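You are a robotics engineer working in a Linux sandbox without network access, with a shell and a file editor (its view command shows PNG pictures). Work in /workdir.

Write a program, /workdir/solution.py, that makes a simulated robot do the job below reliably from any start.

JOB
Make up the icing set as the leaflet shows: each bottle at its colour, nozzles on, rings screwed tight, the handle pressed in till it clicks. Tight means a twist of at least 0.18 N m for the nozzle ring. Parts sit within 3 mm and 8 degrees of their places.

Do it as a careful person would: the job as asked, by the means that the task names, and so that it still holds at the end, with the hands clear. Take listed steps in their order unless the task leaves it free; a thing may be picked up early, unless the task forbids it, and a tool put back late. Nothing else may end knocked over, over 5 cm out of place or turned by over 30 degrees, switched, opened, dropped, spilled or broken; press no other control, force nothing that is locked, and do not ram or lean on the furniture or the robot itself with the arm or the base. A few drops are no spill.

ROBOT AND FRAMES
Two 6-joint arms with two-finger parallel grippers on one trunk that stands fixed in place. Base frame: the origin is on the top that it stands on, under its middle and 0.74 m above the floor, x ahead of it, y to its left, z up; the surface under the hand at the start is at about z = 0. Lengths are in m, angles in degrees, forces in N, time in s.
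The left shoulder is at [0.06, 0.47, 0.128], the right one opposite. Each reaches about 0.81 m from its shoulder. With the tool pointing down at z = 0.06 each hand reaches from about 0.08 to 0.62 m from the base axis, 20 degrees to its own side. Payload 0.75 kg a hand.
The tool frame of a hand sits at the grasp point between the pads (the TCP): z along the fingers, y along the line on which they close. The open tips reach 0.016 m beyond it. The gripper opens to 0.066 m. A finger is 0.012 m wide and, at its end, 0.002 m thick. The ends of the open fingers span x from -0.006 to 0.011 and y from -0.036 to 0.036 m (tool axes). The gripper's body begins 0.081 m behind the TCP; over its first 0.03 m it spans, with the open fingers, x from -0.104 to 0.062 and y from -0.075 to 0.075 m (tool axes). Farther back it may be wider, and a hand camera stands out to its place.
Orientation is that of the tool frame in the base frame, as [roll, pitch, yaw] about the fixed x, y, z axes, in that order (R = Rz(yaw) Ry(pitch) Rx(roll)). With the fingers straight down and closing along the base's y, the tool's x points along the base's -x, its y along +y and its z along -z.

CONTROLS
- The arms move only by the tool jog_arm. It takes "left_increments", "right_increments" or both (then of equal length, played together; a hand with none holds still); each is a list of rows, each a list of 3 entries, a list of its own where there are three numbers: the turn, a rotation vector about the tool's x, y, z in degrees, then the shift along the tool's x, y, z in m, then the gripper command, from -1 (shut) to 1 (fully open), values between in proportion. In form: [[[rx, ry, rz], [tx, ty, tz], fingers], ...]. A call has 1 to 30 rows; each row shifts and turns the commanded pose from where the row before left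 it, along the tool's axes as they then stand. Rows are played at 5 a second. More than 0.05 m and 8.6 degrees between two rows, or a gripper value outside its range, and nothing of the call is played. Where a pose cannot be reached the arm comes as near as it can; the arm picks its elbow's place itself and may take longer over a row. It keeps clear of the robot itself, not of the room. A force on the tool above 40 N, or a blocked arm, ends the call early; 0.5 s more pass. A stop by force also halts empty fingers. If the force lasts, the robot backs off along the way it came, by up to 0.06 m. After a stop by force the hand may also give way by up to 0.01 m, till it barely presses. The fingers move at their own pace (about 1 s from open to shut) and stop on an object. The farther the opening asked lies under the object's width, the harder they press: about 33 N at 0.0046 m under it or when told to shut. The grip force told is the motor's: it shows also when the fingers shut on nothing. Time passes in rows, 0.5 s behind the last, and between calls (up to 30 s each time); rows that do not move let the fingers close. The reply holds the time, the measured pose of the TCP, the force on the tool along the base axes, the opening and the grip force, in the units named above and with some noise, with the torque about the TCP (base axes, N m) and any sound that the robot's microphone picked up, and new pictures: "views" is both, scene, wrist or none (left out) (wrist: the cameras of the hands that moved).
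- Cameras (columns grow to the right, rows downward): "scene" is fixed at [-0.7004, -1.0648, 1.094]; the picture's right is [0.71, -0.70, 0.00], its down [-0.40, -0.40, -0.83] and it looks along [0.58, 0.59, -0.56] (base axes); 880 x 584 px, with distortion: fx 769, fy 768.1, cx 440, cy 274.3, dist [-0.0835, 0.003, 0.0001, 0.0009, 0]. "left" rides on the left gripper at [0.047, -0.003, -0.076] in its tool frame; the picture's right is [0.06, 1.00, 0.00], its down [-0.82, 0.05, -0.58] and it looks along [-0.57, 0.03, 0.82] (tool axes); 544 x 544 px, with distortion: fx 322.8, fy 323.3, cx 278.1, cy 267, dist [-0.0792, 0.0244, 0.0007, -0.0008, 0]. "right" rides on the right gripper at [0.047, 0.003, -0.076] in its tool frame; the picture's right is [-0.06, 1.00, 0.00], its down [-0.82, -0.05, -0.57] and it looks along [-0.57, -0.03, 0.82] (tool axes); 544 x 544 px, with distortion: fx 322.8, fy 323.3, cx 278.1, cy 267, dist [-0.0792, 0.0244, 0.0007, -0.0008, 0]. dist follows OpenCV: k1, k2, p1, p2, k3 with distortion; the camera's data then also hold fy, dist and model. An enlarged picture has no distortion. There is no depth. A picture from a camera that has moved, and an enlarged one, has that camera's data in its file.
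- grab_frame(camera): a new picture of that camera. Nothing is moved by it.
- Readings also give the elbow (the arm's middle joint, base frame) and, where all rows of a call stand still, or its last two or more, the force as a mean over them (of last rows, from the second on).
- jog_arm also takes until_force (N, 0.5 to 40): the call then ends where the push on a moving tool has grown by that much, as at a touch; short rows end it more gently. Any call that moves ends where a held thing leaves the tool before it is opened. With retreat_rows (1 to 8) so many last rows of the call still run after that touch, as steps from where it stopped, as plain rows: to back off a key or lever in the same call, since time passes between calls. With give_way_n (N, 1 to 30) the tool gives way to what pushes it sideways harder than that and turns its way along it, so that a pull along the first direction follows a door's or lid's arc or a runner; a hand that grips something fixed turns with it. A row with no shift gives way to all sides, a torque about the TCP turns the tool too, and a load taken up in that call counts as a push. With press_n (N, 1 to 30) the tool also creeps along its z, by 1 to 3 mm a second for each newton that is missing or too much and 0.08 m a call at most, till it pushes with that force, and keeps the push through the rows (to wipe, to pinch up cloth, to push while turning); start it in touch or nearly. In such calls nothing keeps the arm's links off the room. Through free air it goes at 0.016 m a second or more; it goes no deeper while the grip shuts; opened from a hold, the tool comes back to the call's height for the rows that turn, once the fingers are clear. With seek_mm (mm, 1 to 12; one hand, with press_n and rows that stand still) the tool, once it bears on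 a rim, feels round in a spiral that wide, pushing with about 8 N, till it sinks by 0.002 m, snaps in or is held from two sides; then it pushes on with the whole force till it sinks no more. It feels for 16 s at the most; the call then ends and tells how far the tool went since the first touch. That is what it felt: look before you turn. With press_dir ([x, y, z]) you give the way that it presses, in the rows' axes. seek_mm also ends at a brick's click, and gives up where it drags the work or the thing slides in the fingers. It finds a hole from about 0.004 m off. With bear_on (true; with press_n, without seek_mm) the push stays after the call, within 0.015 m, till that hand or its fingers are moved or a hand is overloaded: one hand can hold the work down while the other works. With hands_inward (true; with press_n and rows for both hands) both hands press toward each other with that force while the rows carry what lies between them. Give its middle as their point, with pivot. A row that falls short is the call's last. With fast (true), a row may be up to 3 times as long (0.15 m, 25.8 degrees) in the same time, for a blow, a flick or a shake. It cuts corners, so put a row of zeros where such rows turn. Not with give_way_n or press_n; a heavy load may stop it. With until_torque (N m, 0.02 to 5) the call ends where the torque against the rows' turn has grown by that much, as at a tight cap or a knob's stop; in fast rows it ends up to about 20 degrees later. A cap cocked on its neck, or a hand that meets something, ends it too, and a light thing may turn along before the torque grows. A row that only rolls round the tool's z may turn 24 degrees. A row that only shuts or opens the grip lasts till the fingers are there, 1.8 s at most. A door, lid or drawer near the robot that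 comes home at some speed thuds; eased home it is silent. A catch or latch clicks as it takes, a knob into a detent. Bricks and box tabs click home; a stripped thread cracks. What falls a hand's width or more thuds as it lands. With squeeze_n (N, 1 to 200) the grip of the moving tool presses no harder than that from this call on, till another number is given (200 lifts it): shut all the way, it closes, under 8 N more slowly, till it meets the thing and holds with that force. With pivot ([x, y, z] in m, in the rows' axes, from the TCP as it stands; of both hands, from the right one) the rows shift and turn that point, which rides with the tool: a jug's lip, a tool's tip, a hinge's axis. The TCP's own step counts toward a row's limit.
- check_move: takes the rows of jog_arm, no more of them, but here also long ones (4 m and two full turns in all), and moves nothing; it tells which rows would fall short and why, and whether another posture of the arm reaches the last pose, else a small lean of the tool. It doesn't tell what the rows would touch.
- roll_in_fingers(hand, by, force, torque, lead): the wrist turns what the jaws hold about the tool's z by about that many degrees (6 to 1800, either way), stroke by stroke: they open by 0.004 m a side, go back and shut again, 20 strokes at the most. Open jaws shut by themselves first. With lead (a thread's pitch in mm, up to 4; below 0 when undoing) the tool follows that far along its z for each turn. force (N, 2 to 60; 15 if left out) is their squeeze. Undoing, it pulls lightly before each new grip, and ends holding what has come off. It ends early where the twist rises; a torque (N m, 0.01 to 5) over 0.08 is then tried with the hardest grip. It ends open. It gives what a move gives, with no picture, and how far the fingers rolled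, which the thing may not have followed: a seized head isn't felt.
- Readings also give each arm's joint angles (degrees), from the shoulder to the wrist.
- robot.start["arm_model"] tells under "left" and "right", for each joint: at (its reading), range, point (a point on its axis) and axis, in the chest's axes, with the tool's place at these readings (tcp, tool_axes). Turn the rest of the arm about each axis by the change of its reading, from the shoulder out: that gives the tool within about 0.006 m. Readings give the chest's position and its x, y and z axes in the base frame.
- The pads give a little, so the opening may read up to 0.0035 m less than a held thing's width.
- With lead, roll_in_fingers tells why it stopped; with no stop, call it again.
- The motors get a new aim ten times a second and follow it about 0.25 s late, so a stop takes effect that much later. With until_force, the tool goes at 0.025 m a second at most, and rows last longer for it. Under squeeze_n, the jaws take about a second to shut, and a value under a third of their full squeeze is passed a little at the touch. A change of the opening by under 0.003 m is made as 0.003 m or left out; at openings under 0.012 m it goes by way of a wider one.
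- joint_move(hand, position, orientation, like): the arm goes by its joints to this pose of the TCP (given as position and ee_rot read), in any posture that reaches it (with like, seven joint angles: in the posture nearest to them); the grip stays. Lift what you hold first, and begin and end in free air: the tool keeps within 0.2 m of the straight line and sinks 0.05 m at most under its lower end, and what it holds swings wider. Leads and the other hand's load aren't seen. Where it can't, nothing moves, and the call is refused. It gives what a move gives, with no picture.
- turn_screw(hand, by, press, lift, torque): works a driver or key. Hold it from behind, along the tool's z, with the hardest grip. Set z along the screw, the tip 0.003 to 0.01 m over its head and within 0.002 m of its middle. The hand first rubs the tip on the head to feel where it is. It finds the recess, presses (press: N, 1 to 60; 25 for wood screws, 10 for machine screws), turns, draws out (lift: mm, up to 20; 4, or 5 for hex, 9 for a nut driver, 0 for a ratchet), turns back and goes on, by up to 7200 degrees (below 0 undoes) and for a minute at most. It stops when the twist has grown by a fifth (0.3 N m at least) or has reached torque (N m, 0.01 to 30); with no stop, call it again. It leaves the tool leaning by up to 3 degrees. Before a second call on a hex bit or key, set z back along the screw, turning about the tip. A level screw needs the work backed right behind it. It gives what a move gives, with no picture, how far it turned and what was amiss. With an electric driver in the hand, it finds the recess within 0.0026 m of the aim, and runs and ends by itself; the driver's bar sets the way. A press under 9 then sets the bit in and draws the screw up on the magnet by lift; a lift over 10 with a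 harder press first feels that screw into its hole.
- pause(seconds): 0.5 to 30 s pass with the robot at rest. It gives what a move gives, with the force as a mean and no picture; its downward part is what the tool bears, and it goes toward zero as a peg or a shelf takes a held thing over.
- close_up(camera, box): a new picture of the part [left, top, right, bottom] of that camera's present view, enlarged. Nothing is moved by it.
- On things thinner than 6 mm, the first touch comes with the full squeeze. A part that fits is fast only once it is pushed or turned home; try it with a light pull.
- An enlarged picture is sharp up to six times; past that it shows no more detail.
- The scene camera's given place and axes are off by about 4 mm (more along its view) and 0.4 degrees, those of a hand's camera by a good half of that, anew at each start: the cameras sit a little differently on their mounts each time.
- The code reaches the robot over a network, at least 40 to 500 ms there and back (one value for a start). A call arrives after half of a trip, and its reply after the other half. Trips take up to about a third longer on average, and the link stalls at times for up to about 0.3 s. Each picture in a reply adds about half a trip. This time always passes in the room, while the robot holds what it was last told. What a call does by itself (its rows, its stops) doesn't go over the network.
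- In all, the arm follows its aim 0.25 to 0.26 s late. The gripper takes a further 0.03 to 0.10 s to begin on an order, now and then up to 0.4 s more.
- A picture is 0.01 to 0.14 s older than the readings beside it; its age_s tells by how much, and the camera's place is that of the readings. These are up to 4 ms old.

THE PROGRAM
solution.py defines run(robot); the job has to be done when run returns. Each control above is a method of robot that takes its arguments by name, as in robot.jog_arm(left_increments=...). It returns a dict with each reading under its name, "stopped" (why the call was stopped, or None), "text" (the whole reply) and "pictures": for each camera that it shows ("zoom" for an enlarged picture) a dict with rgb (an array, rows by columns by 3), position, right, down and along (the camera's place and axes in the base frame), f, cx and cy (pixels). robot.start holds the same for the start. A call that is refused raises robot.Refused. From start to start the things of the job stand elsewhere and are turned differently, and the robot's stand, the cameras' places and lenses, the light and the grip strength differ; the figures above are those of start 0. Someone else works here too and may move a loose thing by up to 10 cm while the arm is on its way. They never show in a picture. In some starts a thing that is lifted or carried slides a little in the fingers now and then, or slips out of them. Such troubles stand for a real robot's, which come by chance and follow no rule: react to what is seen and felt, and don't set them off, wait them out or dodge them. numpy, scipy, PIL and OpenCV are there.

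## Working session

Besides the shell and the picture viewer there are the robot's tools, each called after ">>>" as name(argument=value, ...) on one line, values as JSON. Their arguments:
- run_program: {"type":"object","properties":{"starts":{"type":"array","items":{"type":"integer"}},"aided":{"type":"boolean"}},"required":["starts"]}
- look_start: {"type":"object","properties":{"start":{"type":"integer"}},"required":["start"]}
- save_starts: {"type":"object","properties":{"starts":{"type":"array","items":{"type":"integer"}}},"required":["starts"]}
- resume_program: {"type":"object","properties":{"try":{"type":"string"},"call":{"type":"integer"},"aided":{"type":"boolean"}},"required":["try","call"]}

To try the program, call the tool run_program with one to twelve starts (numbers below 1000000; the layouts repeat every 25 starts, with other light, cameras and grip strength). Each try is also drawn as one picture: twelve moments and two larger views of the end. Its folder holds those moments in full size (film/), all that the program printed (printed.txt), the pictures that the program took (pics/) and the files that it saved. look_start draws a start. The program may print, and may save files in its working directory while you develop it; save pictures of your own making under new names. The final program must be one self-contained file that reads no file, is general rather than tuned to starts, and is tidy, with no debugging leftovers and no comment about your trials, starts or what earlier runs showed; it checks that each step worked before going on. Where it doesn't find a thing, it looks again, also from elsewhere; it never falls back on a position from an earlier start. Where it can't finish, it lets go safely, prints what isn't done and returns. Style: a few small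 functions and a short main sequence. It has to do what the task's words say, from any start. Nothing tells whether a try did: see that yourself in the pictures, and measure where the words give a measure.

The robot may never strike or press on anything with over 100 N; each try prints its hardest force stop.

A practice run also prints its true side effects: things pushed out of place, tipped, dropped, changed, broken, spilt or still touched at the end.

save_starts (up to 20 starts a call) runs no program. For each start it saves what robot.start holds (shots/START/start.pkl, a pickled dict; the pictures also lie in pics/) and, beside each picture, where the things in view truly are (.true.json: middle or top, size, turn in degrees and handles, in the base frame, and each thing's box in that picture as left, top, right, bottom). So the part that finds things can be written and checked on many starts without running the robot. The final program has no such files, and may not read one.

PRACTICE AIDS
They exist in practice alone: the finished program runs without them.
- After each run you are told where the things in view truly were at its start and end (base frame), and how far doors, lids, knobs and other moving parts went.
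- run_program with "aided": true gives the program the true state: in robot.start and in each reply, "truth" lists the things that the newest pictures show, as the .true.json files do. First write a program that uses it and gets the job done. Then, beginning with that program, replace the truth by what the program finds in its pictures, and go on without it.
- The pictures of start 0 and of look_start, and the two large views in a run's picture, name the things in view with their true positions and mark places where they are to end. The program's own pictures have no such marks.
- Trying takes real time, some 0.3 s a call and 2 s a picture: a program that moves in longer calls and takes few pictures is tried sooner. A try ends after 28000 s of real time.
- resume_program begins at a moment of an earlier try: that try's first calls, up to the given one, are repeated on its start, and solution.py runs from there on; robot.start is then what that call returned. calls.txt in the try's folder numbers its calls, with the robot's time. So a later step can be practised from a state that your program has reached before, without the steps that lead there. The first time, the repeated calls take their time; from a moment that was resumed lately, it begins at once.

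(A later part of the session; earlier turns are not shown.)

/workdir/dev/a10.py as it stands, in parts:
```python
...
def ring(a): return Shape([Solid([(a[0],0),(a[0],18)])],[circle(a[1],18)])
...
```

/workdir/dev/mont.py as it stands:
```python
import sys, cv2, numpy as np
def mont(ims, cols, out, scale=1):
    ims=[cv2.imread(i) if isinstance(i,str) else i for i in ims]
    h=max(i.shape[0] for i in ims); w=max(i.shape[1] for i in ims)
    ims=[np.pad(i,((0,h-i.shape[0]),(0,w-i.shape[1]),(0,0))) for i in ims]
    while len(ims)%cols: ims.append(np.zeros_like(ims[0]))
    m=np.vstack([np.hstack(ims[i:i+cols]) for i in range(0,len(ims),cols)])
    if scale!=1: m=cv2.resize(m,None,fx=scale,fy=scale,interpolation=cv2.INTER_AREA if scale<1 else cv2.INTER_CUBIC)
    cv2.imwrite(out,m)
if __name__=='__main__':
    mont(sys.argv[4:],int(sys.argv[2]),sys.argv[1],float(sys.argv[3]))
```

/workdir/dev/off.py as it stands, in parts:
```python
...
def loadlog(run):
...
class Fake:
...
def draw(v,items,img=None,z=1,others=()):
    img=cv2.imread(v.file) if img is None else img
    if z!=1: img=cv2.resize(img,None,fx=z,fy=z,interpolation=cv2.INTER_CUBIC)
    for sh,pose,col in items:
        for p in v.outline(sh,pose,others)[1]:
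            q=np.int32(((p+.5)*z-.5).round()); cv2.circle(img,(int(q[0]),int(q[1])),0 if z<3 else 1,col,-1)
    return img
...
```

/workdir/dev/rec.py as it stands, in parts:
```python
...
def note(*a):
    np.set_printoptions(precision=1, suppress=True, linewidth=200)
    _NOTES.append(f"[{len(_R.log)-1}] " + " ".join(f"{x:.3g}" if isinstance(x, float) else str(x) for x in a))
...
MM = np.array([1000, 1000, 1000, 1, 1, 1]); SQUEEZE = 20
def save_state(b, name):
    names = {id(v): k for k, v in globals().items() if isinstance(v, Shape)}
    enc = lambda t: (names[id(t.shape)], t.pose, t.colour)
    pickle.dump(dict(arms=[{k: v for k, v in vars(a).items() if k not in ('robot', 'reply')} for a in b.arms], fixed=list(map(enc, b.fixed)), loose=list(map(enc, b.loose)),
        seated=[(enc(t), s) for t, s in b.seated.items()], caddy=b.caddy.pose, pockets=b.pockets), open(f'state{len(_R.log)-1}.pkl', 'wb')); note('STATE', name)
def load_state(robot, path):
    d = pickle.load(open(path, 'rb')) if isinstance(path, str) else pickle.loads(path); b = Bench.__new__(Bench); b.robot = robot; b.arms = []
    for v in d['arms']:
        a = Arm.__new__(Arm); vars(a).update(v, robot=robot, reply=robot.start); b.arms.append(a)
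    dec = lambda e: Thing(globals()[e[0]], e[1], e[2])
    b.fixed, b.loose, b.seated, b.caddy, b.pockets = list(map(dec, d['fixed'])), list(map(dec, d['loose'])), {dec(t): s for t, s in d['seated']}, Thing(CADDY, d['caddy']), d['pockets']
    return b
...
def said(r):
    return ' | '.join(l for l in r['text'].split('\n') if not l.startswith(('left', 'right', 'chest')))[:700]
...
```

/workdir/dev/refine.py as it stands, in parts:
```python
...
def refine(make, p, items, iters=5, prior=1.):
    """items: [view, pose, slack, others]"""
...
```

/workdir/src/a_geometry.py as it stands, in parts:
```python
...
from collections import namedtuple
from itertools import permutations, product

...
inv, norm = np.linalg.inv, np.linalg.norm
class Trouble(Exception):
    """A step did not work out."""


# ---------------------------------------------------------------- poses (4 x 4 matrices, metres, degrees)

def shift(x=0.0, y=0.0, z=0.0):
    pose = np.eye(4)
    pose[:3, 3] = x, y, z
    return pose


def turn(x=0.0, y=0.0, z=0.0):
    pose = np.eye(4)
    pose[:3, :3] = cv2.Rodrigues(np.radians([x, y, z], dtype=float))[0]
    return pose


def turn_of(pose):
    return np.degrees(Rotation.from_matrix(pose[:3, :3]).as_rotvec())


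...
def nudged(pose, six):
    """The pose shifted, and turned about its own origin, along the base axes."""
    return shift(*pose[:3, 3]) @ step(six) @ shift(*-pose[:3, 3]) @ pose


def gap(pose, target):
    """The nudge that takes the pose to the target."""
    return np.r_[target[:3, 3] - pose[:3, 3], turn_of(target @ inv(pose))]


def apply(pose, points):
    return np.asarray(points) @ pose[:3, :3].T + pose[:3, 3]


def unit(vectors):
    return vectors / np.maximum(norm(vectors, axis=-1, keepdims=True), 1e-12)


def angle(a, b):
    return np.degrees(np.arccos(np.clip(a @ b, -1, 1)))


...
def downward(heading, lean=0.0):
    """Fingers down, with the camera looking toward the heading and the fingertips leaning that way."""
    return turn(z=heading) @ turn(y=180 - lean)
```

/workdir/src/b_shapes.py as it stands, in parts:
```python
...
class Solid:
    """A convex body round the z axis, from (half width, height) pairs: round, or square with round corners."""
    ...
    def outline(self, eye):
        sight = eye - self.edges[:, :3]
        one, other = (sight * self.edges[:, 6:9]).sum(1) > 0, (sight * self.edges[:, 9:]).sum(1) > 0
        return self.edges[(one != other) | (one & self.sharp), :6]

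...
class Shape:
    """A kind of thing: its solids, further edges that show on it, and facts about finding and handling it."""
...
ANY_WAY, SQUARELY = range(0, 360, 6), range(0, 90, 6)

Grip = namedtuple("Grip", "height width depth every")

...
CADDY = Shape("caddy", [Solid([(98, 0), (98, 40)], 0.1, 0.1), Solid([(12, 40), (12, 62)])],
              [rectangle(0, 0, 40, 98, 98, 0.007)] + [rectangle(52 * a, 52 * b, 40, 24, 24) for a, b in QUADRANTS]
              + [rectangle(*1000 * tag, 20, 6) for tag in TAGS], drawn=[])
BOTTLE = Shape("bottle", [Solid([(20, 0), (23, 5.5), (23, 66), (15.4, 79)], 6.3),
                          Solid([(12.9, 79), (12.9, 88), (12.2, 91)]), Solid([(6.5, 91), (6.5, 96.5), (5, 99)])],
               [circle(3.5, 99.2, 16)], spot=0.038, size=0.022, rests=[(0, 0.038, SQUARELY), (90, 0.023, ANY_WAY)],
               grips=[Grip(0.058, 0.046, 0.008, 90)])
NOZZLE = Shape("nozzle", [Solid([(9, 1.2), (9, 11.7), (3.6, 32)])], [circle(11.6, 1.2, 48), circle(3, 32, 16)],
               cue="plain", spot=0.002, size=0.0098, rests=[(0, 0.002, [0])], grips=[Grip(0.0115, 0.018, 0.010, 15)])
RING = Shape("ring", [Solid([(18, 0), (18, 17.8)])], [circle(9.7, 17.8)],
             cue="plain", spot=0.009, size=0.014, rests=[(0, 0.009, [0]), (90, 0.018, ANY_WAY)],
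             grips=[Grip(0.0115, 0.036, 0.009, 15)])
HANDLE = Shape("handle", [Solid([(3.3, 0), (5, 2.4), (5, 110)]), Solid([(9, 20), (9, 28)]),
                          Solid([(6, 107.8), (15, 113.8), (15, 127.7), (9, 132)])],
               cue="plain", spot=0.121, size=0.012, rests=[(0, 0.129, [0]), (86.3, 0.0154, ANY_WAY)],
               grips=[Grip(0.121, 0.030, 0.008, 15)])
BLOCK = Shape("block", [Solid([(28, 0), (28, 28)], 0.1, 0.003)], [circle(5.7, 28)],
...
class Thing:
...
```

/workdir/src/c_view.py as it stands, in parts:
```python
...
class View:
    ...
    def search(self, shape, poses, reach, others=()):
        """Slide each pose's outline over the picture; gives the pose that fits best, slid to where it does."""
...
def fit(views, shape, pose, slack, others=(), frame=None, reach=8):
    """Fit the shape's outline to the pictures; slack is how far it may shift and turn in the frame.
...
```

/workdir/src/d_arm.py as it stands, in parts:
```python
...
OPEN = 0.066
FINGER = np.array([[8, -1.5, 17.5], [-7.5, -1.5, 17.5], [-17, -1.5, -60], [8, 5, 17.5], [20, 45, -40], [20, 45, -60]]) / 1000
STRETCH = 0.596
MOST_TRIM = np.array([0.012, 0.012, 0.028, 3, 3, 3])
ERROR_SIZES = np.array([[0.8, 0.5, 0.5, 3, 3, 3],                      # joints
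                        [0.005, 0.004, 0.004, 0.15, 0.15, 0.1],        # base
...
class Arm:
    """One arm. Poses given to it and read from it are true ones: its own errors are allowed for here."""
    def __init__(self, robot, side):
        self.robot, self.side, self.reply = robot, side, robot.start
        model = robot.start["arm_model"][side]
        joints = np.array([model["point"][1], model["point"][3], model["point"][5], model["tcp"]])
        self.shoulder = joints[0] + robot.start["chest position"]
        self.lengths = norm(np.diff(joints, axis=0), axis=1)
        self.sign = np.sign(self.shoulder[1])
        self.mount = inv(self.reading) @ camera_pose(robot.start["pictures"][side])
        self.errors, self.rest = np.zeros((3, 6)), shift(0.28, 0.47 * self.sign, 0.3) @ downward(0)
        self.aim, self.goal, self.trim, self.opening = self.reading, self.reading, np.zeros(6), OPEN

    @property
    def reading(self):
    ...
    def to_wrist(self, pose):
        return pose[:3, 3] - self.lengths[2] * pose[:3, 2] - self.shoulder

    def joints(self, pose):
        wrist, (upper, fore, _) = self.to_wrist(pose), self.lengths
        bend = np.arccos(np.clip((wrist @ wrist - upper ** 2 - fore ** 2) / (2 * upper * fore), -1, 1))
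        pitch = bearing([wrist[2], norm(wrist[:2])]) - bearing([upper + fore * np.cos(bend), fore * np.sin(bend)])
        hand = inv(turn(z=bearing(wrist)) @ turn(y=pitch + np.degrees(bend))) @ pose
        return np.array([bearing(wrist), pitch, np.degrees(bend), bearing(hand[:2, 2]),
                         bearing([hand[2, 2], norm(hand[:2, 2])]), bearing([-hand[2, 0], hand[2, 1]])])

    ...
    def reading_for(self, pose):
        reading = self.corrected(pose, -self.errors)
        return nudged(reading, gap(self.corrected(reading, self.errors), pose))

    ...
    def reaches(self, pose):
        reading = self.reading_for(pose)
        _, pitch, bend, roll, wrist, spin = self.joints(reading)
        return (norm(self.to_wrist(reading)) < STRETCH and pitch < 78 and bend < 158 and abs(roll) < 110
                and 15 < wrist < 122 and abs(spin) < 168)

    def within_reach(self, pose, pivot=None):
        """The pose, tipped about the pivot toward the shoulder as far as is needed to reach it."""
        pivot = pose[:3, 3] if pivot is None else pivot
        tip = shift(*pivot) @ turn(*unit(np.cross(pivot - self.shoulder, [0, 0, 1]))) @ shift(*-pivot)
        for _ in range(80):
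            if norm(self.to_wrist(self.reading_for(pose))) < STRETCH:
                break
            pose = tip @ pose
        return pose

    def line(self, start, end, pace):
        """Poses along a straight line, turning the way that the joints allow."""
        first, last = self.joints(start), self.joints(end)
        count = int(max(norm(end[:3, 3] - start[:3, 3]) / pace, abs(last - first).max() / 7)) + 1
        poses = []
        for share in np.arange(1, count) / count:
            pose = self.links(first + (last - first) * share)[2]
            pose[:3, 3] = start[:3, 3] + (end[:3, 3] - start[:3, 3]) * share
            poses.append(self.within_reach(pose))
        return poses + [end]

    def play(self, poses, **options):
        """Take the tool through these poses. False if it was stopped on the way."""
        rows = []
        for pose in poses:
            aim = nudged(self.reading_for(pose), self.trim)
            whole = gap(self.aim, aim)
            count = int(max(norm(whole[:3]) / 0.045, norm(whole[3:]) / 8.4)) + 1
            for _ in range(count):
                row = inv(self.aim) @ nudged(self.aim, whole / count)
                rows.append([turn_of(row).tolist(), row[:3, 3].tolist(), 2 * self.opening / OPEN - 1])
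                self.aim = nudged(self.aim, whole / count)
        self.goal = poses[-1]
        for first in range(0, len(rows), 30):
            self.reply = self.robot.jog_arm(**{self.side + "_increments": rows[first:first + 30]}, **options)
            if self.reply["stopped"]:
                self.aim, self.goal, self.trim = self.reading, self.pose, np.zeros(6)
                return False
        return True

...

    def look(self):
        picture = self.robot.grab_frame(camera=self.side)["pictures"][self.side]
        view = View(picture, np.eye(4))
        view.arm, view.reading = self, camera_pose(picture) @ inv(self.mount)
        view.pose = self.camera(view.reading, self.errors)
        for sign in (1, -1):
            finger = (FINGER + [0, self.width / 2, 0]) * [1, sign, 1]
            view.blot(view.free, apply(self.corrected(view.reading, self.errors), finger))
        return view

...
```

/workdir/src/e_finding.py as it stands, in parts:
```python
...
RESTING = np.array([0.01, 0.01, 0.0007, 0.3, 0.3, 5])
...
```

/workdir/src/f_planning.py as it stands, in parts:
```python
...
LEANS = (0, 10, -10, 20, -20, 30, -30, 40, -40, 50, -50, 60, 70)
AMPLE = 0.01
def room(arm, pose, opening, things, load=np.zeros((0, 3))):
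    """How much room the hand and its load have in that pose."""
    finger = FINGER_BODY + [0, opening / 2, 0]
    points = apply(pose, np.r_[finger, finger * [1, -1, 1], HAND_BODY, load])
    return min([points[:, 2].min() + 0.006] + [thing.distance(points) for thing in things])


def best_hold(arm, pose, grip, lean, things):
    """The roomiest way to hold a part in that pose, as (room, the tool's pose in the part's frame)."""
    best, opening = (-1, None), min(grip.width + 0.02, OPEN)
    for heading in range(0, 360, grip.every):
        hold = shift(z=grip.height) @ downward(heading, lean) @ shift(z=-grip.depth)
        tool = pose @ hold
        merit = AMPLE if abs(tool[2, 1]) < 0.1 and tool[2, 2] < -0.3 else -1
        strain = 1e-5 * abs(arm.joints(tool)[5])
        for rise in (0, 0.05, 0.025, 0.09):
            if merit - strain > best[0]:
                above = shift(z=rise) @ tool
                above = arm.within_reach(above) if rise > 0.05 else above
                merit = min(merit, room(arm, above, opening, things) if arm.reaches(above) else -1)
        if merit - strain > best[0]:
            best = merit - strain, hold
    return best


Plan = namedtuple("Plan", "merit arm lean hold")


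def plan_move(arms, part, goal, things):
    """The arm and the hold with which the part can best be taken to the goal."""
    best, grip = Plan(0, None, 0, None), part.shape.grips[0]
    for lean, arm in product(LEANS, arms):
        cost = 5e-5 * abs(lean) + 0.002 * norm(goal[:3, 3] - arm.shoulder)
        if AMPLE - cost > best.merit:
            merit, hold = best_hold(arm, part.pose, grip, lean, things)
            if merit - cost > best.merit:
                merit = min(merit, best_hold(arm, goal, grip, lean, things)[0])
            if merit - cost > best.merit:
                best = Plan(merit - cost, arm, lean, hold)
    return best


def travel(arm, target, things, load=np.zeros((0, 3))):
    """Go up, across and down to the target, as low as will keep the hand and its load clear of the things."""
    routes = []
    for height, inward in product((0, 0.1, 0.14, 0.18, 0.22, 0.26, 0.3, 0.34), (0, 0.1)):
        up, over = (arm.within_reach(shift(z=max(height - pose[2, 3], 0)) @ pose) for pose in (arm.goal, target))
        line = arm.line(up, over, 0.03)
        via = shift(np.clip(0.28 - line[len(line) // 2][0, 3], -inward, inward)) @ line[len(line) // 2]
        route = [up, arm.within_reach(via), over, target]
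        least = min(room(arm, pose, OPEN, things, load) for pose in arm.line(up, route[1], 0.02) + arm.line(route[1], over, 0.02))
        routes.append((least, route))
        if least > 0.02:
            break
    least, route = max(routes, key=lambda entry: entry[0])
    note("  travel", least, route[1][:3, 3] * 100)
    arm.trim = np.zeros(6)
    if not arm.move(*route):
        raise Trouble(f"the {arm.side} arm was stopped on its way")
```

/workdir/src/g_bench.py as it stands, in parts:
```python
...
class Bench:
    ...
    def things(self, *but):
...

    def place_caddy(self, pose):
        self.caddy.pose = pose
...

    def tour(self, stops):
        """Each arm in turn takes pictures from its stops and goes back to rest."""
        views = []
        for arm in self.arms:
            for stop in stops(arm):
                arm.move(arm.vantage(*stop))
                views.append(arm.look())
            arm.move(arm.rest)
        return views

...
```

```bash
cd /workdir
python3 - <<'E'
s=open('src/d_arm.py').read()
a=s.index("    def within_reach"); b=s.index("    def line(")
s=s[:a]+'''    def within_reach(self, pose, pivot=None):
        """The pose, tipped about the pivot toward the shoulder as far as is needed to reach it."""
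        pivot = pose[:3, 3] if pivot is None else pivot
        tip = shift(*pivot) @ turn(*unit(np.cross(pivot - self.shoulder, [0, 0, 1]))) @ shift(*-pivot)
        for _ in range(80):
            reading = self.reading_for(pose)
            if norm(self.to_wrist(reading)) < STRETCH and self.joints(reading)[4] < MOST_WRIST:
                break
            pose = tip @ pose
        return pose

'''+s[b:]
s=s.replace("15 < wrist < 122","15 < wrist < MOST_WRIST").replace("STRETCH = 0.596\n","STRETCH, MOST_WRIST, SAG = 0.596, 121, 0.012\n")
s=s.replace("MOST_TRIM = np.array([0.012, 0.012, 0.028, 3, 3, 3])\n","")
a=s.index("    def play("); b=s.index("    def look(")
s=s[:a]+'''    def row(self, start, end):
        return [turn_of(inv(start) @ end).tolist(), (inv(start) @ end)[:3, 3].tolist(), 2 * self.opening / OPEN - 1]

    def allows(self, poses):
        """Whether the robot would take the tool through these poses without meeting itself."""
        aims = [self.aim] + [self.reading_for(pose) for pose in poses[::-(len(poses) // 30 + 1)][::-1]]
        return "short" not in self.robot.check_move(**{self.side + "_increments": list(map(self.row, aims, aims[1:]))})["text"]

    def play(self, poses, **options):
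        """Take the tool through these poses."""
        aims = [self.aim]
        for pose in poses:
            whole = gap(aims[-1], nudged(self.reading_for(pose), self.trim))
            count = int(max(norm(whole[:3]) / 0.045, norm(whole[3:]) / 8.4)) + 1
            aims += [nudged(aims[-1], whole * (i + 1) / count) for i in range(count)]
        rows = list(map(self.row, aims, aims[1:]))
        self.aim, self.goal = aims[-1], poses[-1]
        for first in range(0, len(rows), 30):
            self.reply = self.robot.jog_arm(**{self.side + "_increments": rows[first:first + 30]}, **options)
            if said(self.reply).count('|'): note("SAID", said(self.reply))
            if self.reply["stopped"] or "out of reach" in self.reply["text"]:
                self.aim, self.goal, self.trim = self.reading, self.pose, np.zeros(6)
                raise Stopped(self.reply["stopped"] or f"the {self.side} arm fell short")

    def move(self, target, pace=0.035):
        self.play(self.line(self.goal, target, pace) + [target])

    def rise(self, height):
        self.trim[2] = SAG
        self.move(self.within_reach(shift(z=height) @ self.goal), 0.015)

    def settle(self, target, point=(0, 0, 0), stages=(0.018, 0.008, 0.003)):
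        """Come down to the target in stages, trimming away what the soft joints leave short at that point of the tool."""
        for count, height in enumerate((*stages, 0, 0, 0, 0)):
            self.trim += gap(self.pose, self.goal)
            self.trim[2] *= count > 0 or not stages
            self.move(shift(z=height) @ target, 0.012)
            miss = norm((apply(self.goal, point) - apply(self.pose, point)) * [1, 1, 0.6])
            note("   settle", height, (apply(self.goal, point) - apply(self.pose, point)) * 1000, gap(self.pose, self.goal)[3:])
            if miss < 0.001 and not height:
                break
            if miss > 0.007 and count > 1:
                raise Trouble(f"something is in the {self.side} hand's way")

    def grip(self, opening, **options):
        self.opening = min(opening, OPEN)
        self.play([self.goal], **options)

    def twist(self):
        """The torque with which the wrist turns the tool clockwise."""
        replies = [self.reply, self.robot.pause(seconds=0.5)]
        return -np.mean([reply[self.side + "_torque"] for reply in replies], 0) @ self.reading[:3, 2]

'''+s[b:]
s=s.replace("np.zeros(6), OPEN\n","np.zeros(6), OPEN\n        self.part, self.held = None, None\n")
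open('src/d_arm.py','w').write(s)
s=open('src/a_geometry.py').read()
s=s.replace('''    """A step did not work out."""
''','''    """A step did not work out."""


class Stopped(Trouble):
    """A move ended early."""
''').replace("permutations, product","groupby, product").replace("from itertools","from contextlib import suppress\nfrom itertools")
open('src/a_geometry.py','w').write(s)
s=open('src/b_shapes.py').read()
s=s.replace('"height width depth every")','"height width depth every force")')
s=s.replace("grips=[Grip(0.058, 0.046, 0.008, 90)])","grip=Grip(0.058, 0.046, 0.008, 90, 20), seat=0, entry=0.028)")
s=s.replace("rests=[(0, 0.002, [0])], grips=[Grip(0.0115, 0.018, 0.010, 15)])","rests=[(0, 0.002, [0]), (104.3, 0.011, ANY_WAY)],\n               grip=Grip(0.0115, 0.018, 0.010, 15, 20), seat=0.091, entry=0.008)")
s=s.replace("grips=[Grip(0.0115, 0.036, 0.009, 15)])","grip=Grip(0.011, 0.036, 0.009, 15, 20), seat=0.0855, entry=0.026)")
s=s.replace("grips=[Grip(0.121, 0.030, 0.008, 15)])","grip=Grip(0.121, 0.030, 0.008, 15, 200), seat=0.042, entry=0.02)")
open('src/b_shapes.py','w').write(s)

s=open('src/f_planning.py').read()
s=s[:s.index("Plan = namedtuple")]+'''Plan = namedtuple("Plan", "merit arm lean hold")


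def plan_move(arms, part, goal, things):
    """The arm and the hold with which the part can best be taken to the goal."""
    best, grip = Plan(0, None, 0, None), part.shape.grip
    for lean, arm in product(LEANS, arms):
        cost = 5e-5 * abs(lean) + 0.002 * norm(goal[:3, 3] - arm.shoulder)
        if AMPLE - cost > best.merit:
            merit, hold = best_hold(arm, part.pose, grip, lean, things)
            if merit - cost > best.merit:
                merit = min(merit, best_hold(arm, goal, grip, lean, things)[0])
            if merit - cost > best.merit and arm.allows(sum(route(arm, part.pose @ hold, 0.2, 0.1), [])):
                best = Plan(merit - cost, arm, lean, hold)
    return best


def plan_stroke(arms, ring, things):
    """The arm that can turn the ring farthest in one stroke, and the tool's poses on it in the ring's frame."""
    strokes = []
    for lean, arm in product((0, 4, 10, 20, 30), sorted(arms, key=lambda arm: norm(arm.shoulder - ring.middle))):
        holds = [hold_for(RING.grip, -heading, lean) for heading in range(0, 720, 8)]
        for free, run in groupby(holds, lambda hold: arm.reaches(shift(z=0.004) @ ring.pose @ hold)
                                 and room(arm, ring.pose @ hold, OPEN, things) > 0.006):
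            strokes.append((arm, list(run) * int(free)))
        if max(len(holds) for _, holds in strokes) > 20:
            break
    return max(strokes, key=lambda stroke: len(stroke[1]))


def route(arm, target, height, inward):
    """Poses up to the height, across (bent toward the middle of the table) and down to the target."""
    up, over = (arm.within_reach(shift(z=max(height - pose[2, 3], 0)) @ pose) for pose in (arm.goal, target))
    line = arm.line(up, over, 0.03)
    via = line[len(line) // 2]
    via = arm.within_reach(shift(np.clip(0.28 - via[0, 3], -inward, inward)) @ via)
    return arm.line(arm.goal, up, 0.03), arm.line(up, via, 0.03) + arm.line(via, over, 0.03), arm.line(over, target, 0.03)


def travel(arm, target, things):
    """Go to the target, as low as will keep the hand and what it holds clear of the things."""
    load = apply(arm.held, arm.part.shape.corners[::4]) if arm.part else np.zeros((0, 3))
    enough = min(0.025, *(room(arm, pose, arm.opening, things, load) - 0.002 for pose in (arm.goal, target)))
    best = -1, None
    for height, inward in product((0, 0.1, 0.13, 0.16, 0.19, 0.22, 0.26, 0.3, 0.34), (0, 0.1)):
        poses = sum(route(arm, target, height, inward), [])
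        least = min(room(arm, pose, arm.opening, things, load) for pose in poses)
        if least > best[0] and arm.allows(poses):
            best = least, poses
        if best[0] >= enough:
            break
    note("  travel", best[0], enough, height, inward)
    if best[1] is None:
        raise Trouble(f"the {arm.side} arm finds no way")
    arm.trim = np.array([0, 0, SAG, 0, 0, 0])
    arm.play(best[1] + [target])


'''
s=s.replace('''def best_hold(''','''def hold_for(grip, heading, lean):
    return shift(z=grip.height) @ downward(heading, lean) @ shift(z=-grip.depth)


def best_hold(''').replace("        hold = shift(z=grip.height) @ downward(heading, lean) @ shift(z=-grip.depth)\n","        hold = hold_for(grip, heading, lean)\n")
s=s.replace("sum(route(arm, part.pose @ hold, 0.2, 0.1), [])","route(arm, part.pose @ hold, 0.2, 0.1)").replace("sum(route(arm, target, height, inward), [])","route(arm, target, height, inward)")
s=s.replace("    return arm.line(arm.goal, up, 0.03), arm.line(up, via, 0.03) + arm.line(via, over, 0.03), arm.line(over, target, 0.03)\n","    corners = [arm.goal, up, via, over, target]\n    return [pose for start, end in zip(corners, corners[1:]) for pose in arm.line(start, end, 0.03)]\n")
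s=s.replace("room(arm, pose, arm.opening, things, load)","room(arm, pose, max(arm.opening, arm.width), things, load)")
open('src/f_planning.py','w').write(s)
E
cat > src/h_handling.py <<'E'
# ---------------------------------------------------------------- taking and placing

IN_FINGERS = np.array([0.002, 0.0005, 0.002, 0.5, 3, 0.5])
IN_SEAT = np.array([0.001, 0.001, 0.002, 2, 2, 2])


def measure(bench, arm, part, slack):
    """Look at a part that is under the hand and note its pose."""
    view, others = arm.look(), bench.things(part)
    pose, quality = max((fit([view], part.shape, guess, slack, others)
                         for guess in (part.pose, view.search(part.shape, [part.pose], 16, others))), key=lambda found: found[1])
    note(" measure", part, quality, gap(part.pose, pose) * MM, truth_near(part))
    if quality < 0.5:
        raise Trouble(f"the {part} is not where it should be")
    part.pose = pose


def look_in_hand(arm):
    """Measure how the part sits in the fingers, where it may have slid or swung. Gives the picture."""
    view, shape, pads = arm.look(), arm.part.shape, arm.pose @ shift(z=arm.part.shape.grip.depth)
    was = arm.pose @ arm.held
    guesses = [shift(z=-slide) @ pads @ turn(y=swing) @ inv(pads) @ was
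               for slide, swing in product(np.arange(-0.004, shape.radius, 0.002), range(-12, 13, 4))]
    pose, quality = max((fit([view], shape, guess, IN_FINGERS, frame=pads) for guess in (was, view.search(shape, guesses, 4))),
                        key=lambda found: found[1])
    note(" in hand", quality, gap(arm.held, inv(arm.pose) @ pose) * MM, arm.width * 1000, truth_near(Thing(shape, pose)))
    if quality < 0.4 or arm.width < 0.008:
        raise Trouble(f"the {arm.part} has slipped")
    arm.part.pose, arm.held = pose, inv(arm.pose) @ pose
    return view


def hover(bench, arm, part, hold):
    """Bring the open hand over the part."""
    tool = part.pose @ hold
    bench.make_way(arm)
    arm.opening = min(part.shape.grip.width + 0.03, OPEN)
    travel(arm, arm.within_reach(shift(z=apply(part.pose, part.shape.corners)[:, 2].max() + 0.035 - tool[2, 3]) @ tool), bench.things())


def close_on(arm, part, force):
    arm.grip(0, squeeze_n=force)
    note(" width", arm.width * 1000, arm.reply[arm.side + "_gripper_force"])
    if not -0.005 < arm.width - part.shape.grip.width < 0.002:
        raise Trouble(f"the fingers missed the {part}")


def take(bench, part, plan):
    arm, grip = plan.arm, part.shape.grip
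    note("TAKE", part, arm.side, plan.lean, plan.merit)
    hover(bench, arm, part, plan.hold)
    measure(bench, arm, part, RESTING)
    arm.opening = min(grip.width + 0.02, OPEN)
    arm.settle(part.pose @ plan.hold, stages=(0.03, 0.012, 0.004))
    close_on(arm, part, grip.force)
    arm.part, arm.held = part, inv(arm.pose) @ part.pose
    arm.held[1, 3] -= apply(arm.held, [0, 0, grip.height])[1]
    arm.rise(0.055)
    look_in_hand(arm)


def carry(bench, plan, goal, height):
    """Bring the held part over the goal. Gives the turn about its axis with which it best goes there."""
    arm, others = plan.arm, bench.things(plan.arm.part)
    spin = best_hold(arm, goal, arm.part.shape.grip, plan.lean, others)[1] @ inv(plan.hold)
    travel(arm, arm.within_reach(shift(z=height) @ goal @ spin @ inv(arm.held)), others)
    return spin


def lower(arm, goal):
    """Lower the held part till it bears on something. Gives how far above the goal it then is."""
    tool = goal @ inv(arm.held)
    for push in (0.002, 0.006, 0.01):
        arm.move(shift(z=-push) @ tool, 0.005)
        note(" lower", gap(arm.pose, tool) * MM, arm.reply[arm.side + "_wrist_force"])
        if arm.pose[2, 3] < tool[2, 3] + 0.0015:
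            break
    look_in_hand(arm)
    return arm.part.pose[2, 3] - goal[2, 3]


def insert(bench, plan, seat):
    """Put the held part into its seat on the caddy."""
    arm, shape = plan.arm, plan.arm.part.shape
    seat = seat @ carry(bench, plan, bench.caddy.pose @ seat, shape.entry + 0.035)
    for _ in range(3):
        bench.check_caddy(look_in_hand(arm))
        goal = bench.caddy.pose @ seat
        arm.settle(shift(z=shape.entry + 0.005) @ goal @ inv(arm.held), arm.held[:3, 3])
        look_in_hand(arm)
        if norm(gap(arm.part.pose, goal)[:2]) > 0.0015:
            arm.settle(shift(z=shape.entry + 0.003) @ goal @ inv(arm.held), arm.held[:3, 3], ())
        if lower(arm, goal) < 0.6 * shape.entry:
            return
        arm.rise(shape.entry + 0.035)
    raise Trouble(f"the {arm.part} does not go into its seat")


def let_go(arm):
    arm.part = None
    arm.grip(arm.width + 0.018)
    arm.rise(0.075)


def screw_tight(bench, ring):
    """Turn the ring stroke by stroke till it is down on the nozzle and takes the twist."""
    arm, holds = plan_stroke(bench.arms, ring, [thing for thing in bench.things() if norm((thing.middle - ring.middle)[:2]) > 0.02])
    note("SCREW", arm.side, len(holds), angle(holds[0][:3, 2], np.array([0, 0, -1])))
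    hover(bench, arm, ring, holds[0])
    upright, stages = ring.pose, (0.02, 0.008, 0.003)
    for _ in range(250 // len(holds) + 2):
        measure(bench, arm, ring, IN_SEAT)
        ring.pose = shift(*gap(upright, ring.pose)[:3]) @ upright
        stroke = [shift(z=-0.0025 * 8 * i / 360) @ ring.pose @ hold for i, hold in enumerate(holds)]
        arm.settle(stroke[0], stages=stages)
        close_on(arm, ring, 200)
        twist = wind(arm, stroke, ring)
        arm.grip(0.05)
        if twist > TWIST:
            arm.rise(0.06)
            measure(bench, arm, ring, IN_SEAT)
            note("ring at", ring.pose[2, 3] * 1000)
            return
        done = np.argmin([norm(gap(arm.goal, pose)[3:]) for pose in stroke])
        arm.play([shift(z=arm.goal[2, 3] - pose[2, 3]) @ pose for pose in stroke[done::-1] + stroke[:1]])
        stages = ()
    raise Trouble("a ring does not come tight")


TWIST = 0.34


def wind(arm, stroke, ring):
    """Turn the ring through the stroke; where it resists, go on in small steps. Gives the twist that it took."""
    with suppress(Stopped):
        arm.play(stroke[:-2], until_torque=0.08)
        note(" free", arm.twist(), gap(arm.pose, arm.goal) * MM, arm.width * 1000)
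        return 0
    for _ in range(7):
        arm.move(ring.pose @ turn(z=-2.5) @ inv(ring.pose) @ arm.goal)
        twist = arm.twist()
        note(" twist", twist, gap(arm.pose, arm.goal) * MM, arm.width * 1000)
        if twist > TWIST:
            break
    return twist


def press_home(bench, arm):
    """Push the held handle down till it clicks."""
    for _ in range(10):
        if "click" in arm.reply["text"]:
            break
        arm.move(shift(z=-0.004) @ arm.goal)
        note(" press", gap(arm.pose, arm.goal) * MM, arm.reply[arm.side + "_wrist_force"], (arm.pose @ arm.held)[2, 3] * 1000)
    note(list(arm.reply))
    look_in_hand(arm)
    arm.move(shift(z=arm.pose[2, 3] - arm.goal[2, 3]) @ arm.goal)


E
python3 - <<'E'
s=open('/workdir/src/g_bench.py').read()
s=s.replace('''    def tour(''','''    def check_caddy(self, view):
        """Bring the caddy's pose up to date, if enough of it shows in the picture."""
        others = self.things(self.caddy)
        pose, quality = fit([view], CADDY, self.caddy.pose, RESTING / 5, others)
        note(" caddy", quality, len(view.outline(CADDY, pose, others)[0]), gap(self.caddy.pose, pose) * MM)
        if len(view.outline(CADDY, pose, others)[0]) > 40:
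            if quality < 0.55:
                raise Trouble("the caddy has been moved")
            self.place_caddy(pose)

    def make_way(self, worker=None):
        """Send all arms but the worker to rest."""
        for arm in self.arms:
            if arm is not worker and not np.allclose(arm.goal, arm.rest):
                travel(arm, arm.rest, self.things())

    def tour(''')
open('/workdir/src/g_bench.py','w').write(s)
s=open('/workdir/dev/rec.py').read()
s=s.replace("vars(a).update(v, robot=robot, reply=robot.start)","vars(a).update(v, robot=robot, reply=robot.start, part=None, held=None)").replace("('robot', 'reply')","('robot', 'reply', 'part')")
s+='''def truth_near(part):
    r = _R.log[-1][2]; word = {'bottle': 'bottle', 'nozzle': 'star', 'ring': 'ring', 'handle': 'caddy handle'}[part.shape.name]
    T = [t for t in r.get('truth', []) if word in t['name']]
    if not T: return ''
    t = min(T, key=lambda t: norm(t['centre'] - part.middle))
    return 'true-est %s tilt %s/%.0f yaw %s z %s' % ((t['centre'] - part.middle) * 1000, t['tilt'], angle(part.pose[:3, 2], np.array([0, 0, 1])), t['yaw'], t['centre'][2])
'''
open('/workdir/dev/rec.py','w').write(s)
E
cat > dev/x_4.py <<'E'
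def run(robot):
    b = load_state(robot, '/workdir/runs/012_start6/state265.pkl')
    for t in b.seated: b.seated[t] = shift(z=.004 if t.shape is BOTTLE else .006) @ b.seated[t]
    b.place_caddy(b.caddy.pose)
    seat = shift(z=.042)
    part = [t for t in b.loose if t.shape is HANDLE][0]
    plan = plan_move(b.arms, part, b.caddy.pose @ seat, b.things(part)); arm = plan.arm; note(plan.merit, plan.lean)
    take(b, part, plan); insert(b, plan, seat); press_home(b, arm); let_go(arm); measure(b, arm, part, IN_SEAT)
E
dev/build.sh dev/x_4.py
```

```text
(no output)
```

>>> resume_program(try="012_start6", call=265, aided=true)

```text
start 6: the program crashed; ended at 529 s after 46 calls; force stops 0; side effects: icing handle is still touched; picture: runs/019_start6/film.png
truly, at the start (base frame, m): icing caddy middle [0.293, -0.003, 0.031], turned -5.0 degrees; pink icing bottle middle [0.315, -0.298, 0.049], turned 78.0 degrees; star nozzle middle [0.071, 0.078, 0.016], turned -117.0 degrees; yellow icing bottle middle [0.357, 0.176, 0.049], turned -100.0 degrees; star nozzle middle [-0.011, 0.129, 0.016], turned 105.0 degrees; blue icing bottle middle [0.372, -0.21, 0.049], turned 169.0 degrees; star nozzle middle [0.173, 0.194, 0.016], turned -144.0 degrees; green icing bottle middle [0.392, 0.317, 0.049], turned 156.0 degrees; star nozzle middle [0.272, 0.243, 0.016], turned 170.0 degrees; nozzle ring middle [0.069, -0.107, 0.009], turned 86.0 degrees; nozzle ring middle [0.253, -0.369, 0.009], turned -47.0 degrees; nozzle ring middle [0.18, -0.155, 0.009], turned -59.0 degrees; nozzle ring middle [0.101, -0.204, 0.009], turned -135.0 degrees; caddy handle middle [0.223, 0.281, 0.012], turned -103.0 degrees; handle block middle [0.23, 0.34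, 0.014], turned -90.0 degrees; icing set leaflet middle [0.577, -0.106, 0.133], turned -98.0 degrees
truly, at the end (base frame, m): icing caddy middle [0.293, -0.003, 0.031], turned -5.0 degrees; pink icing bottle middle [0.247, 0.052, 0.061], turned 85.0 degrees; star nozzle middle [0.342, -0.059, 0.119], turned -61.0 degrees; yellow icing bottle middle [0.35, 0.043, 0.061], turned 175.0 degrees; star nozzle middle [0.247, 0.052, 0.119], turned 161.0 degrees; blue icing bottle middle [0.237, -0.051, 0.061], turned 175.0 degrees; star nozzle middle [0.35, 0.044, 0.119], turned -126.0 degrees; green icing bottle middle [0.341, -0.059, 0.061], turned 85.0 degrees; star nozzle middle [0.237, -0.052, 0.119], turned 11.0 degrees; nozzle ring middle [0.069, -0.107, 0.009], turned 86.0 degrees; nozzle ring middle [0.253, -0.369, 0.009], turned -47.0 degrees; nozzle ring middle [0.18, -0.155, 0.009], turned -59.0 degrees; nozzle ring middle [0.101, -0.204, 0.009], turned -135.0 degrees; caddy handle middle [0.294, -0.004, 0.108], turned -15.0 degrees; icing set leaflet middle [0.577, -0.106, 0.133], turned -98.0 degrees; handle block middle [0.23, 0.34, 0.014], turned -90.0 degrees
real 76 cpu 3
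Traceback (most recent call last):
  File "solution.py", line 982, in run
    try: _run(_R)
         ~~~~^^^^
  File "solution.py", line 957, in run
    take(b, part, plan); insert(b, plan, seat); press_home(b, arm); let_go(arm); measure(b, arm, part, IN_SEAT)
                                                ~~~~~~~~~~^^^^^^^^
  File "solution.py", line 946, in press_home
    look_in_hand(arm)
    ~~~~~~~~~~~~^^^^^
  File "solution.py", line 818, in look_in_hand
    raise Trouble(f"the {arm.part} has slipped")
<run_path>.Trouble: the handle has slipped
```

```bash
cd /workdir && cat runs/019_start6/notes.txt | cut -c1-400
```

```text
[5] 0.00436 70
[5] TAKE handle left 70 0.00436
[6]   travel 0.0237 0.0217 0 0
[9]  measure handle 0.857 [ 0.1 -1.2 -0.5 -0.  -0.1  0.1] true-est [ 2.6 -1.6 -0.3] tilt 86/86 yaw -103.0 z 0.012
[10]    settle 0.03 [-0.2  1.  -3.8] [-0.1  0.   0.3]
[11]    settle 0.012 [-0.8  0.4  1.8] [ 0.3  0.3 -0.2]
[12]    settle 0.004 [ 0.2  0.9 -0.6] [-0.  -0.1  0.6]
[13]    settle 0 [-0.  -0.4 -0.6] [-0.2 -0.2 -0.6]
[14]  width 28.2 32.2
[16]  in hand 0.896 [-0.9  1.   0.8 -0.1 -0.2  0.4] 28.2 true-est [ 3.2 -0.2  1.4] tilt 86/86 yaw -103.0 z 0.076
[20]   travel 0.0266 0.025 0.16 0
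[22]  in hand 0.92 [ 0.5  1.1 -1.5 -0.1  0.7  0.2] 28.2 true-est [ 1.5 -0.1 -0.7] tilt 1/1 yaw -14.0 z 0.174
[22]  caddy 0 0 [ 0.  0.  0.  0. -0. -0.]
[23]    settle 0.018 [ 1.7  0.2 11.5] [-0.8 -0.9  0.3]
[24]    settle 0.008 [2.5 1.  1.8] [-0.1 -0.4 -0.1]
[25]    settle 0.003 [1.1 0.9 0.2] [0.1 0.1 0.2]
[26]    settle 0 [ 0.  -0.3 -1. ] [0.  0.1 0.1]
[27]  in hand 0.92 [ 0.7 -0.3 -2.3 -0.   1.1  0. ] 28.2 true-est [ 1.  -0.8 -0.3] tilt 0/1 yaw -14.0 z 0.134
[28]    settle 0 [-1.1 -0.4 -2.6] [ 0.1  0.4 -0.2]
[29]    settle 0 [-0.7  0.1 -3.3] [ 0.3  0.3 -0.2]
[30]    settle 0 [-1.3  0.5 -5.5] [ 0.4  0.4 -0.2]
[31]    settle 0 [-1.7  0.1 -0.9] [0.  0.2 0.1]
[32]  lower [-1.3  0.  -3.5  0.4  0.2  0.3] [1.0, -1.5, 3.4]
[33]  lower [-0.8  0.4 -1.5  0.7 -0.3  0.2] [1.3, 0.4, 5.5]
[34]  lower [-0.5  0.7 -1.3  0.9 -0.6  0.2] [7.8, -7.4, 10.1]
[35]  in hand 0.907 [ 0.4 -0.6 -1.5  0.1  0.9 -0.3] 28.2 true-est [ 1.6 -0.5 -0.8] tilt 1/0 yaw -14.0 z 0.109
[36]  press [  0.3   0.9 -15.3   1.7  -0.7   0.2] [9.5, -7.8, 13.4] 43.9
[37]  press [  0.    1.3 -19.1   1.9  -0.6   0.1] [5.2, -4.1, 15.3] 43.7
[38]  press [  0.1   1.6 -22.6   2.7  -0.5   0.3] [8.0, -6.6, 16.9] 43.3
[39]  press [  0.2   2.1 -26.3   3.2  -0.4   0.2] [6.2, -5.3, 19.1] 43.1
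[40]  press [  0.2   2.3 -30.    3.5  -0.4   0.2] [-3.5, 4.5, 20.6] 42.8
[41] SAID time_s: 523.9 | heard: snap
[41]  press [  0.2   1.5 -33.    3.6  -0.3   0.4] [2.4, 0.9, 23.0] 41.8
[42]  press [  0.3   1.8 -35.9   4.   -0.2   0.4] [1.9, 1.0, 24.4] 40.8
[43]  press [  0.2   1.5 -38.1   4.3  -0.2   0.4] [1.0, 3.6, 24.7] 39
[44]  press [ -0.5   1.6 -35.1   4.6  -0.1   0.5] [5.4, -1.7, 23.8] 32.1
[45]  press [ -0.5   1.7 -38.9   5.1  -0.1   0.5] [4.7, -0.2, 27.7] 32
[45] ['stopped', 'text', 'time_s', 'left_position', 'left_ee_rot', 'left_wrist_force', 'left_torque', 'left_width', 'left_gripper_force', 'left_joint angles', 'left_elbow', 'right_position', 'right_ee_rot', 'right_wrist_force', 'right_torque', 'right_width', 'right_gripper_force', 'right_joint angles', 'right_elbow', "left joints allow a turn about the tool's z of", 'chest position', 'chest axes',
[46]  in hand 0.377 [-1.1  0.   4.3  0.  -1.1 -0.1] 27.5 true-est [ 3.9  6.1 10.4] tilt 1/5 yaw -15.0 z 0.108
```

```bash
cd /workdir
python3 - <<'E'
import pickle
L=pickle.load(open('/workdir/runs/019_start6/log.pkl','rb')); print(L[41][2].get('heard'))
E
cat > dev/b3.py <<'E'
exec(open('/workdir/dev/off.py').read()); exec(open('dev/refine.py').read())
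st=pickle.load(open('runs/012_start6/state265.pkl','rb'))
H=[t[1] for t in st['loose'] if t[0]=='HANDLE'][0]; I=[]
for run,calls in (('017_start6',[3]),('019_start6',[9,16,22,27,35])):
    R=Fake('012_start6'); arms={k:Arm(R,k) for k in ('left','right')}; a=arms['left']; a.errors=st['arms'][0]['errors']; log=loadlog(run)
    for c in calls:
        a.reply=log[c-1][2]; R.next=log[c][2]; v=a.look(); v.file=R.next['pictures']['left']['file']
        if c<10: I.append([v,H,RESTING,[]])
        else:
            P=a.pose@inv(hold_for(HANDLE.grip,0,70)); sl=np.array([.002,.002,.002,1,1,1]); P=fit([v],HANDLE,P,sl,reach=14)[0]; I.append([v,P,sl,[]])
mk=lambda p:Shape('h',[Solid([(p[0],0),(p[1],p[2]),(p[1],110)]),Solid([(p[3],p[4]),(p[3],p[5])]),Solid([(p[6],p[7]),(15,p[8]),(15,p[9]),(p[10],132)])])
S=mk(refine(mk,[3.3,5,2.4,9,20,28,6,107.8,113.8,127.7,9],I,6))
mont([draw(v,[(S,fit([v],S,P,s,o)[0],(0,0,255))],z=3,others=o)[0:1000,500:1200] for v,P,s,o in (I[1],I[2],I[3])],3,'/tmp/m.png',.7)
E
python3 dev/b3.py
```

```text
snap
[  3.6   5.    2.7   9.   19.9  28.1   6.  108.2 114.3 127.7   9.2] q 0.886
[  3.8   4.9   3.8   9.   19.7  27.9   6.  108.3 114.3 127.6   9. ] q 0.897
[  3.4   5.    2.5   8.9  20.   28.2   6.  108.2 114.3 127.6   9. ] q 0.897
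[  3.7   5.    2.3   8.9  19.8  27.9   6.  108.1 114.3 127.6   9. ] q 0.899
[  3.4   5.    2.5   8.9  20.   28.2   6.  108.2 114.3 127.6   8.9] q 0.901
[  3.6   5.    2.3   8.9  19.8  28.    6.  108.2 114.4 127.6   9. ] q 0.903
[0.91, 0.94, 0.91, 0.89, 0.88, 0.89]
```

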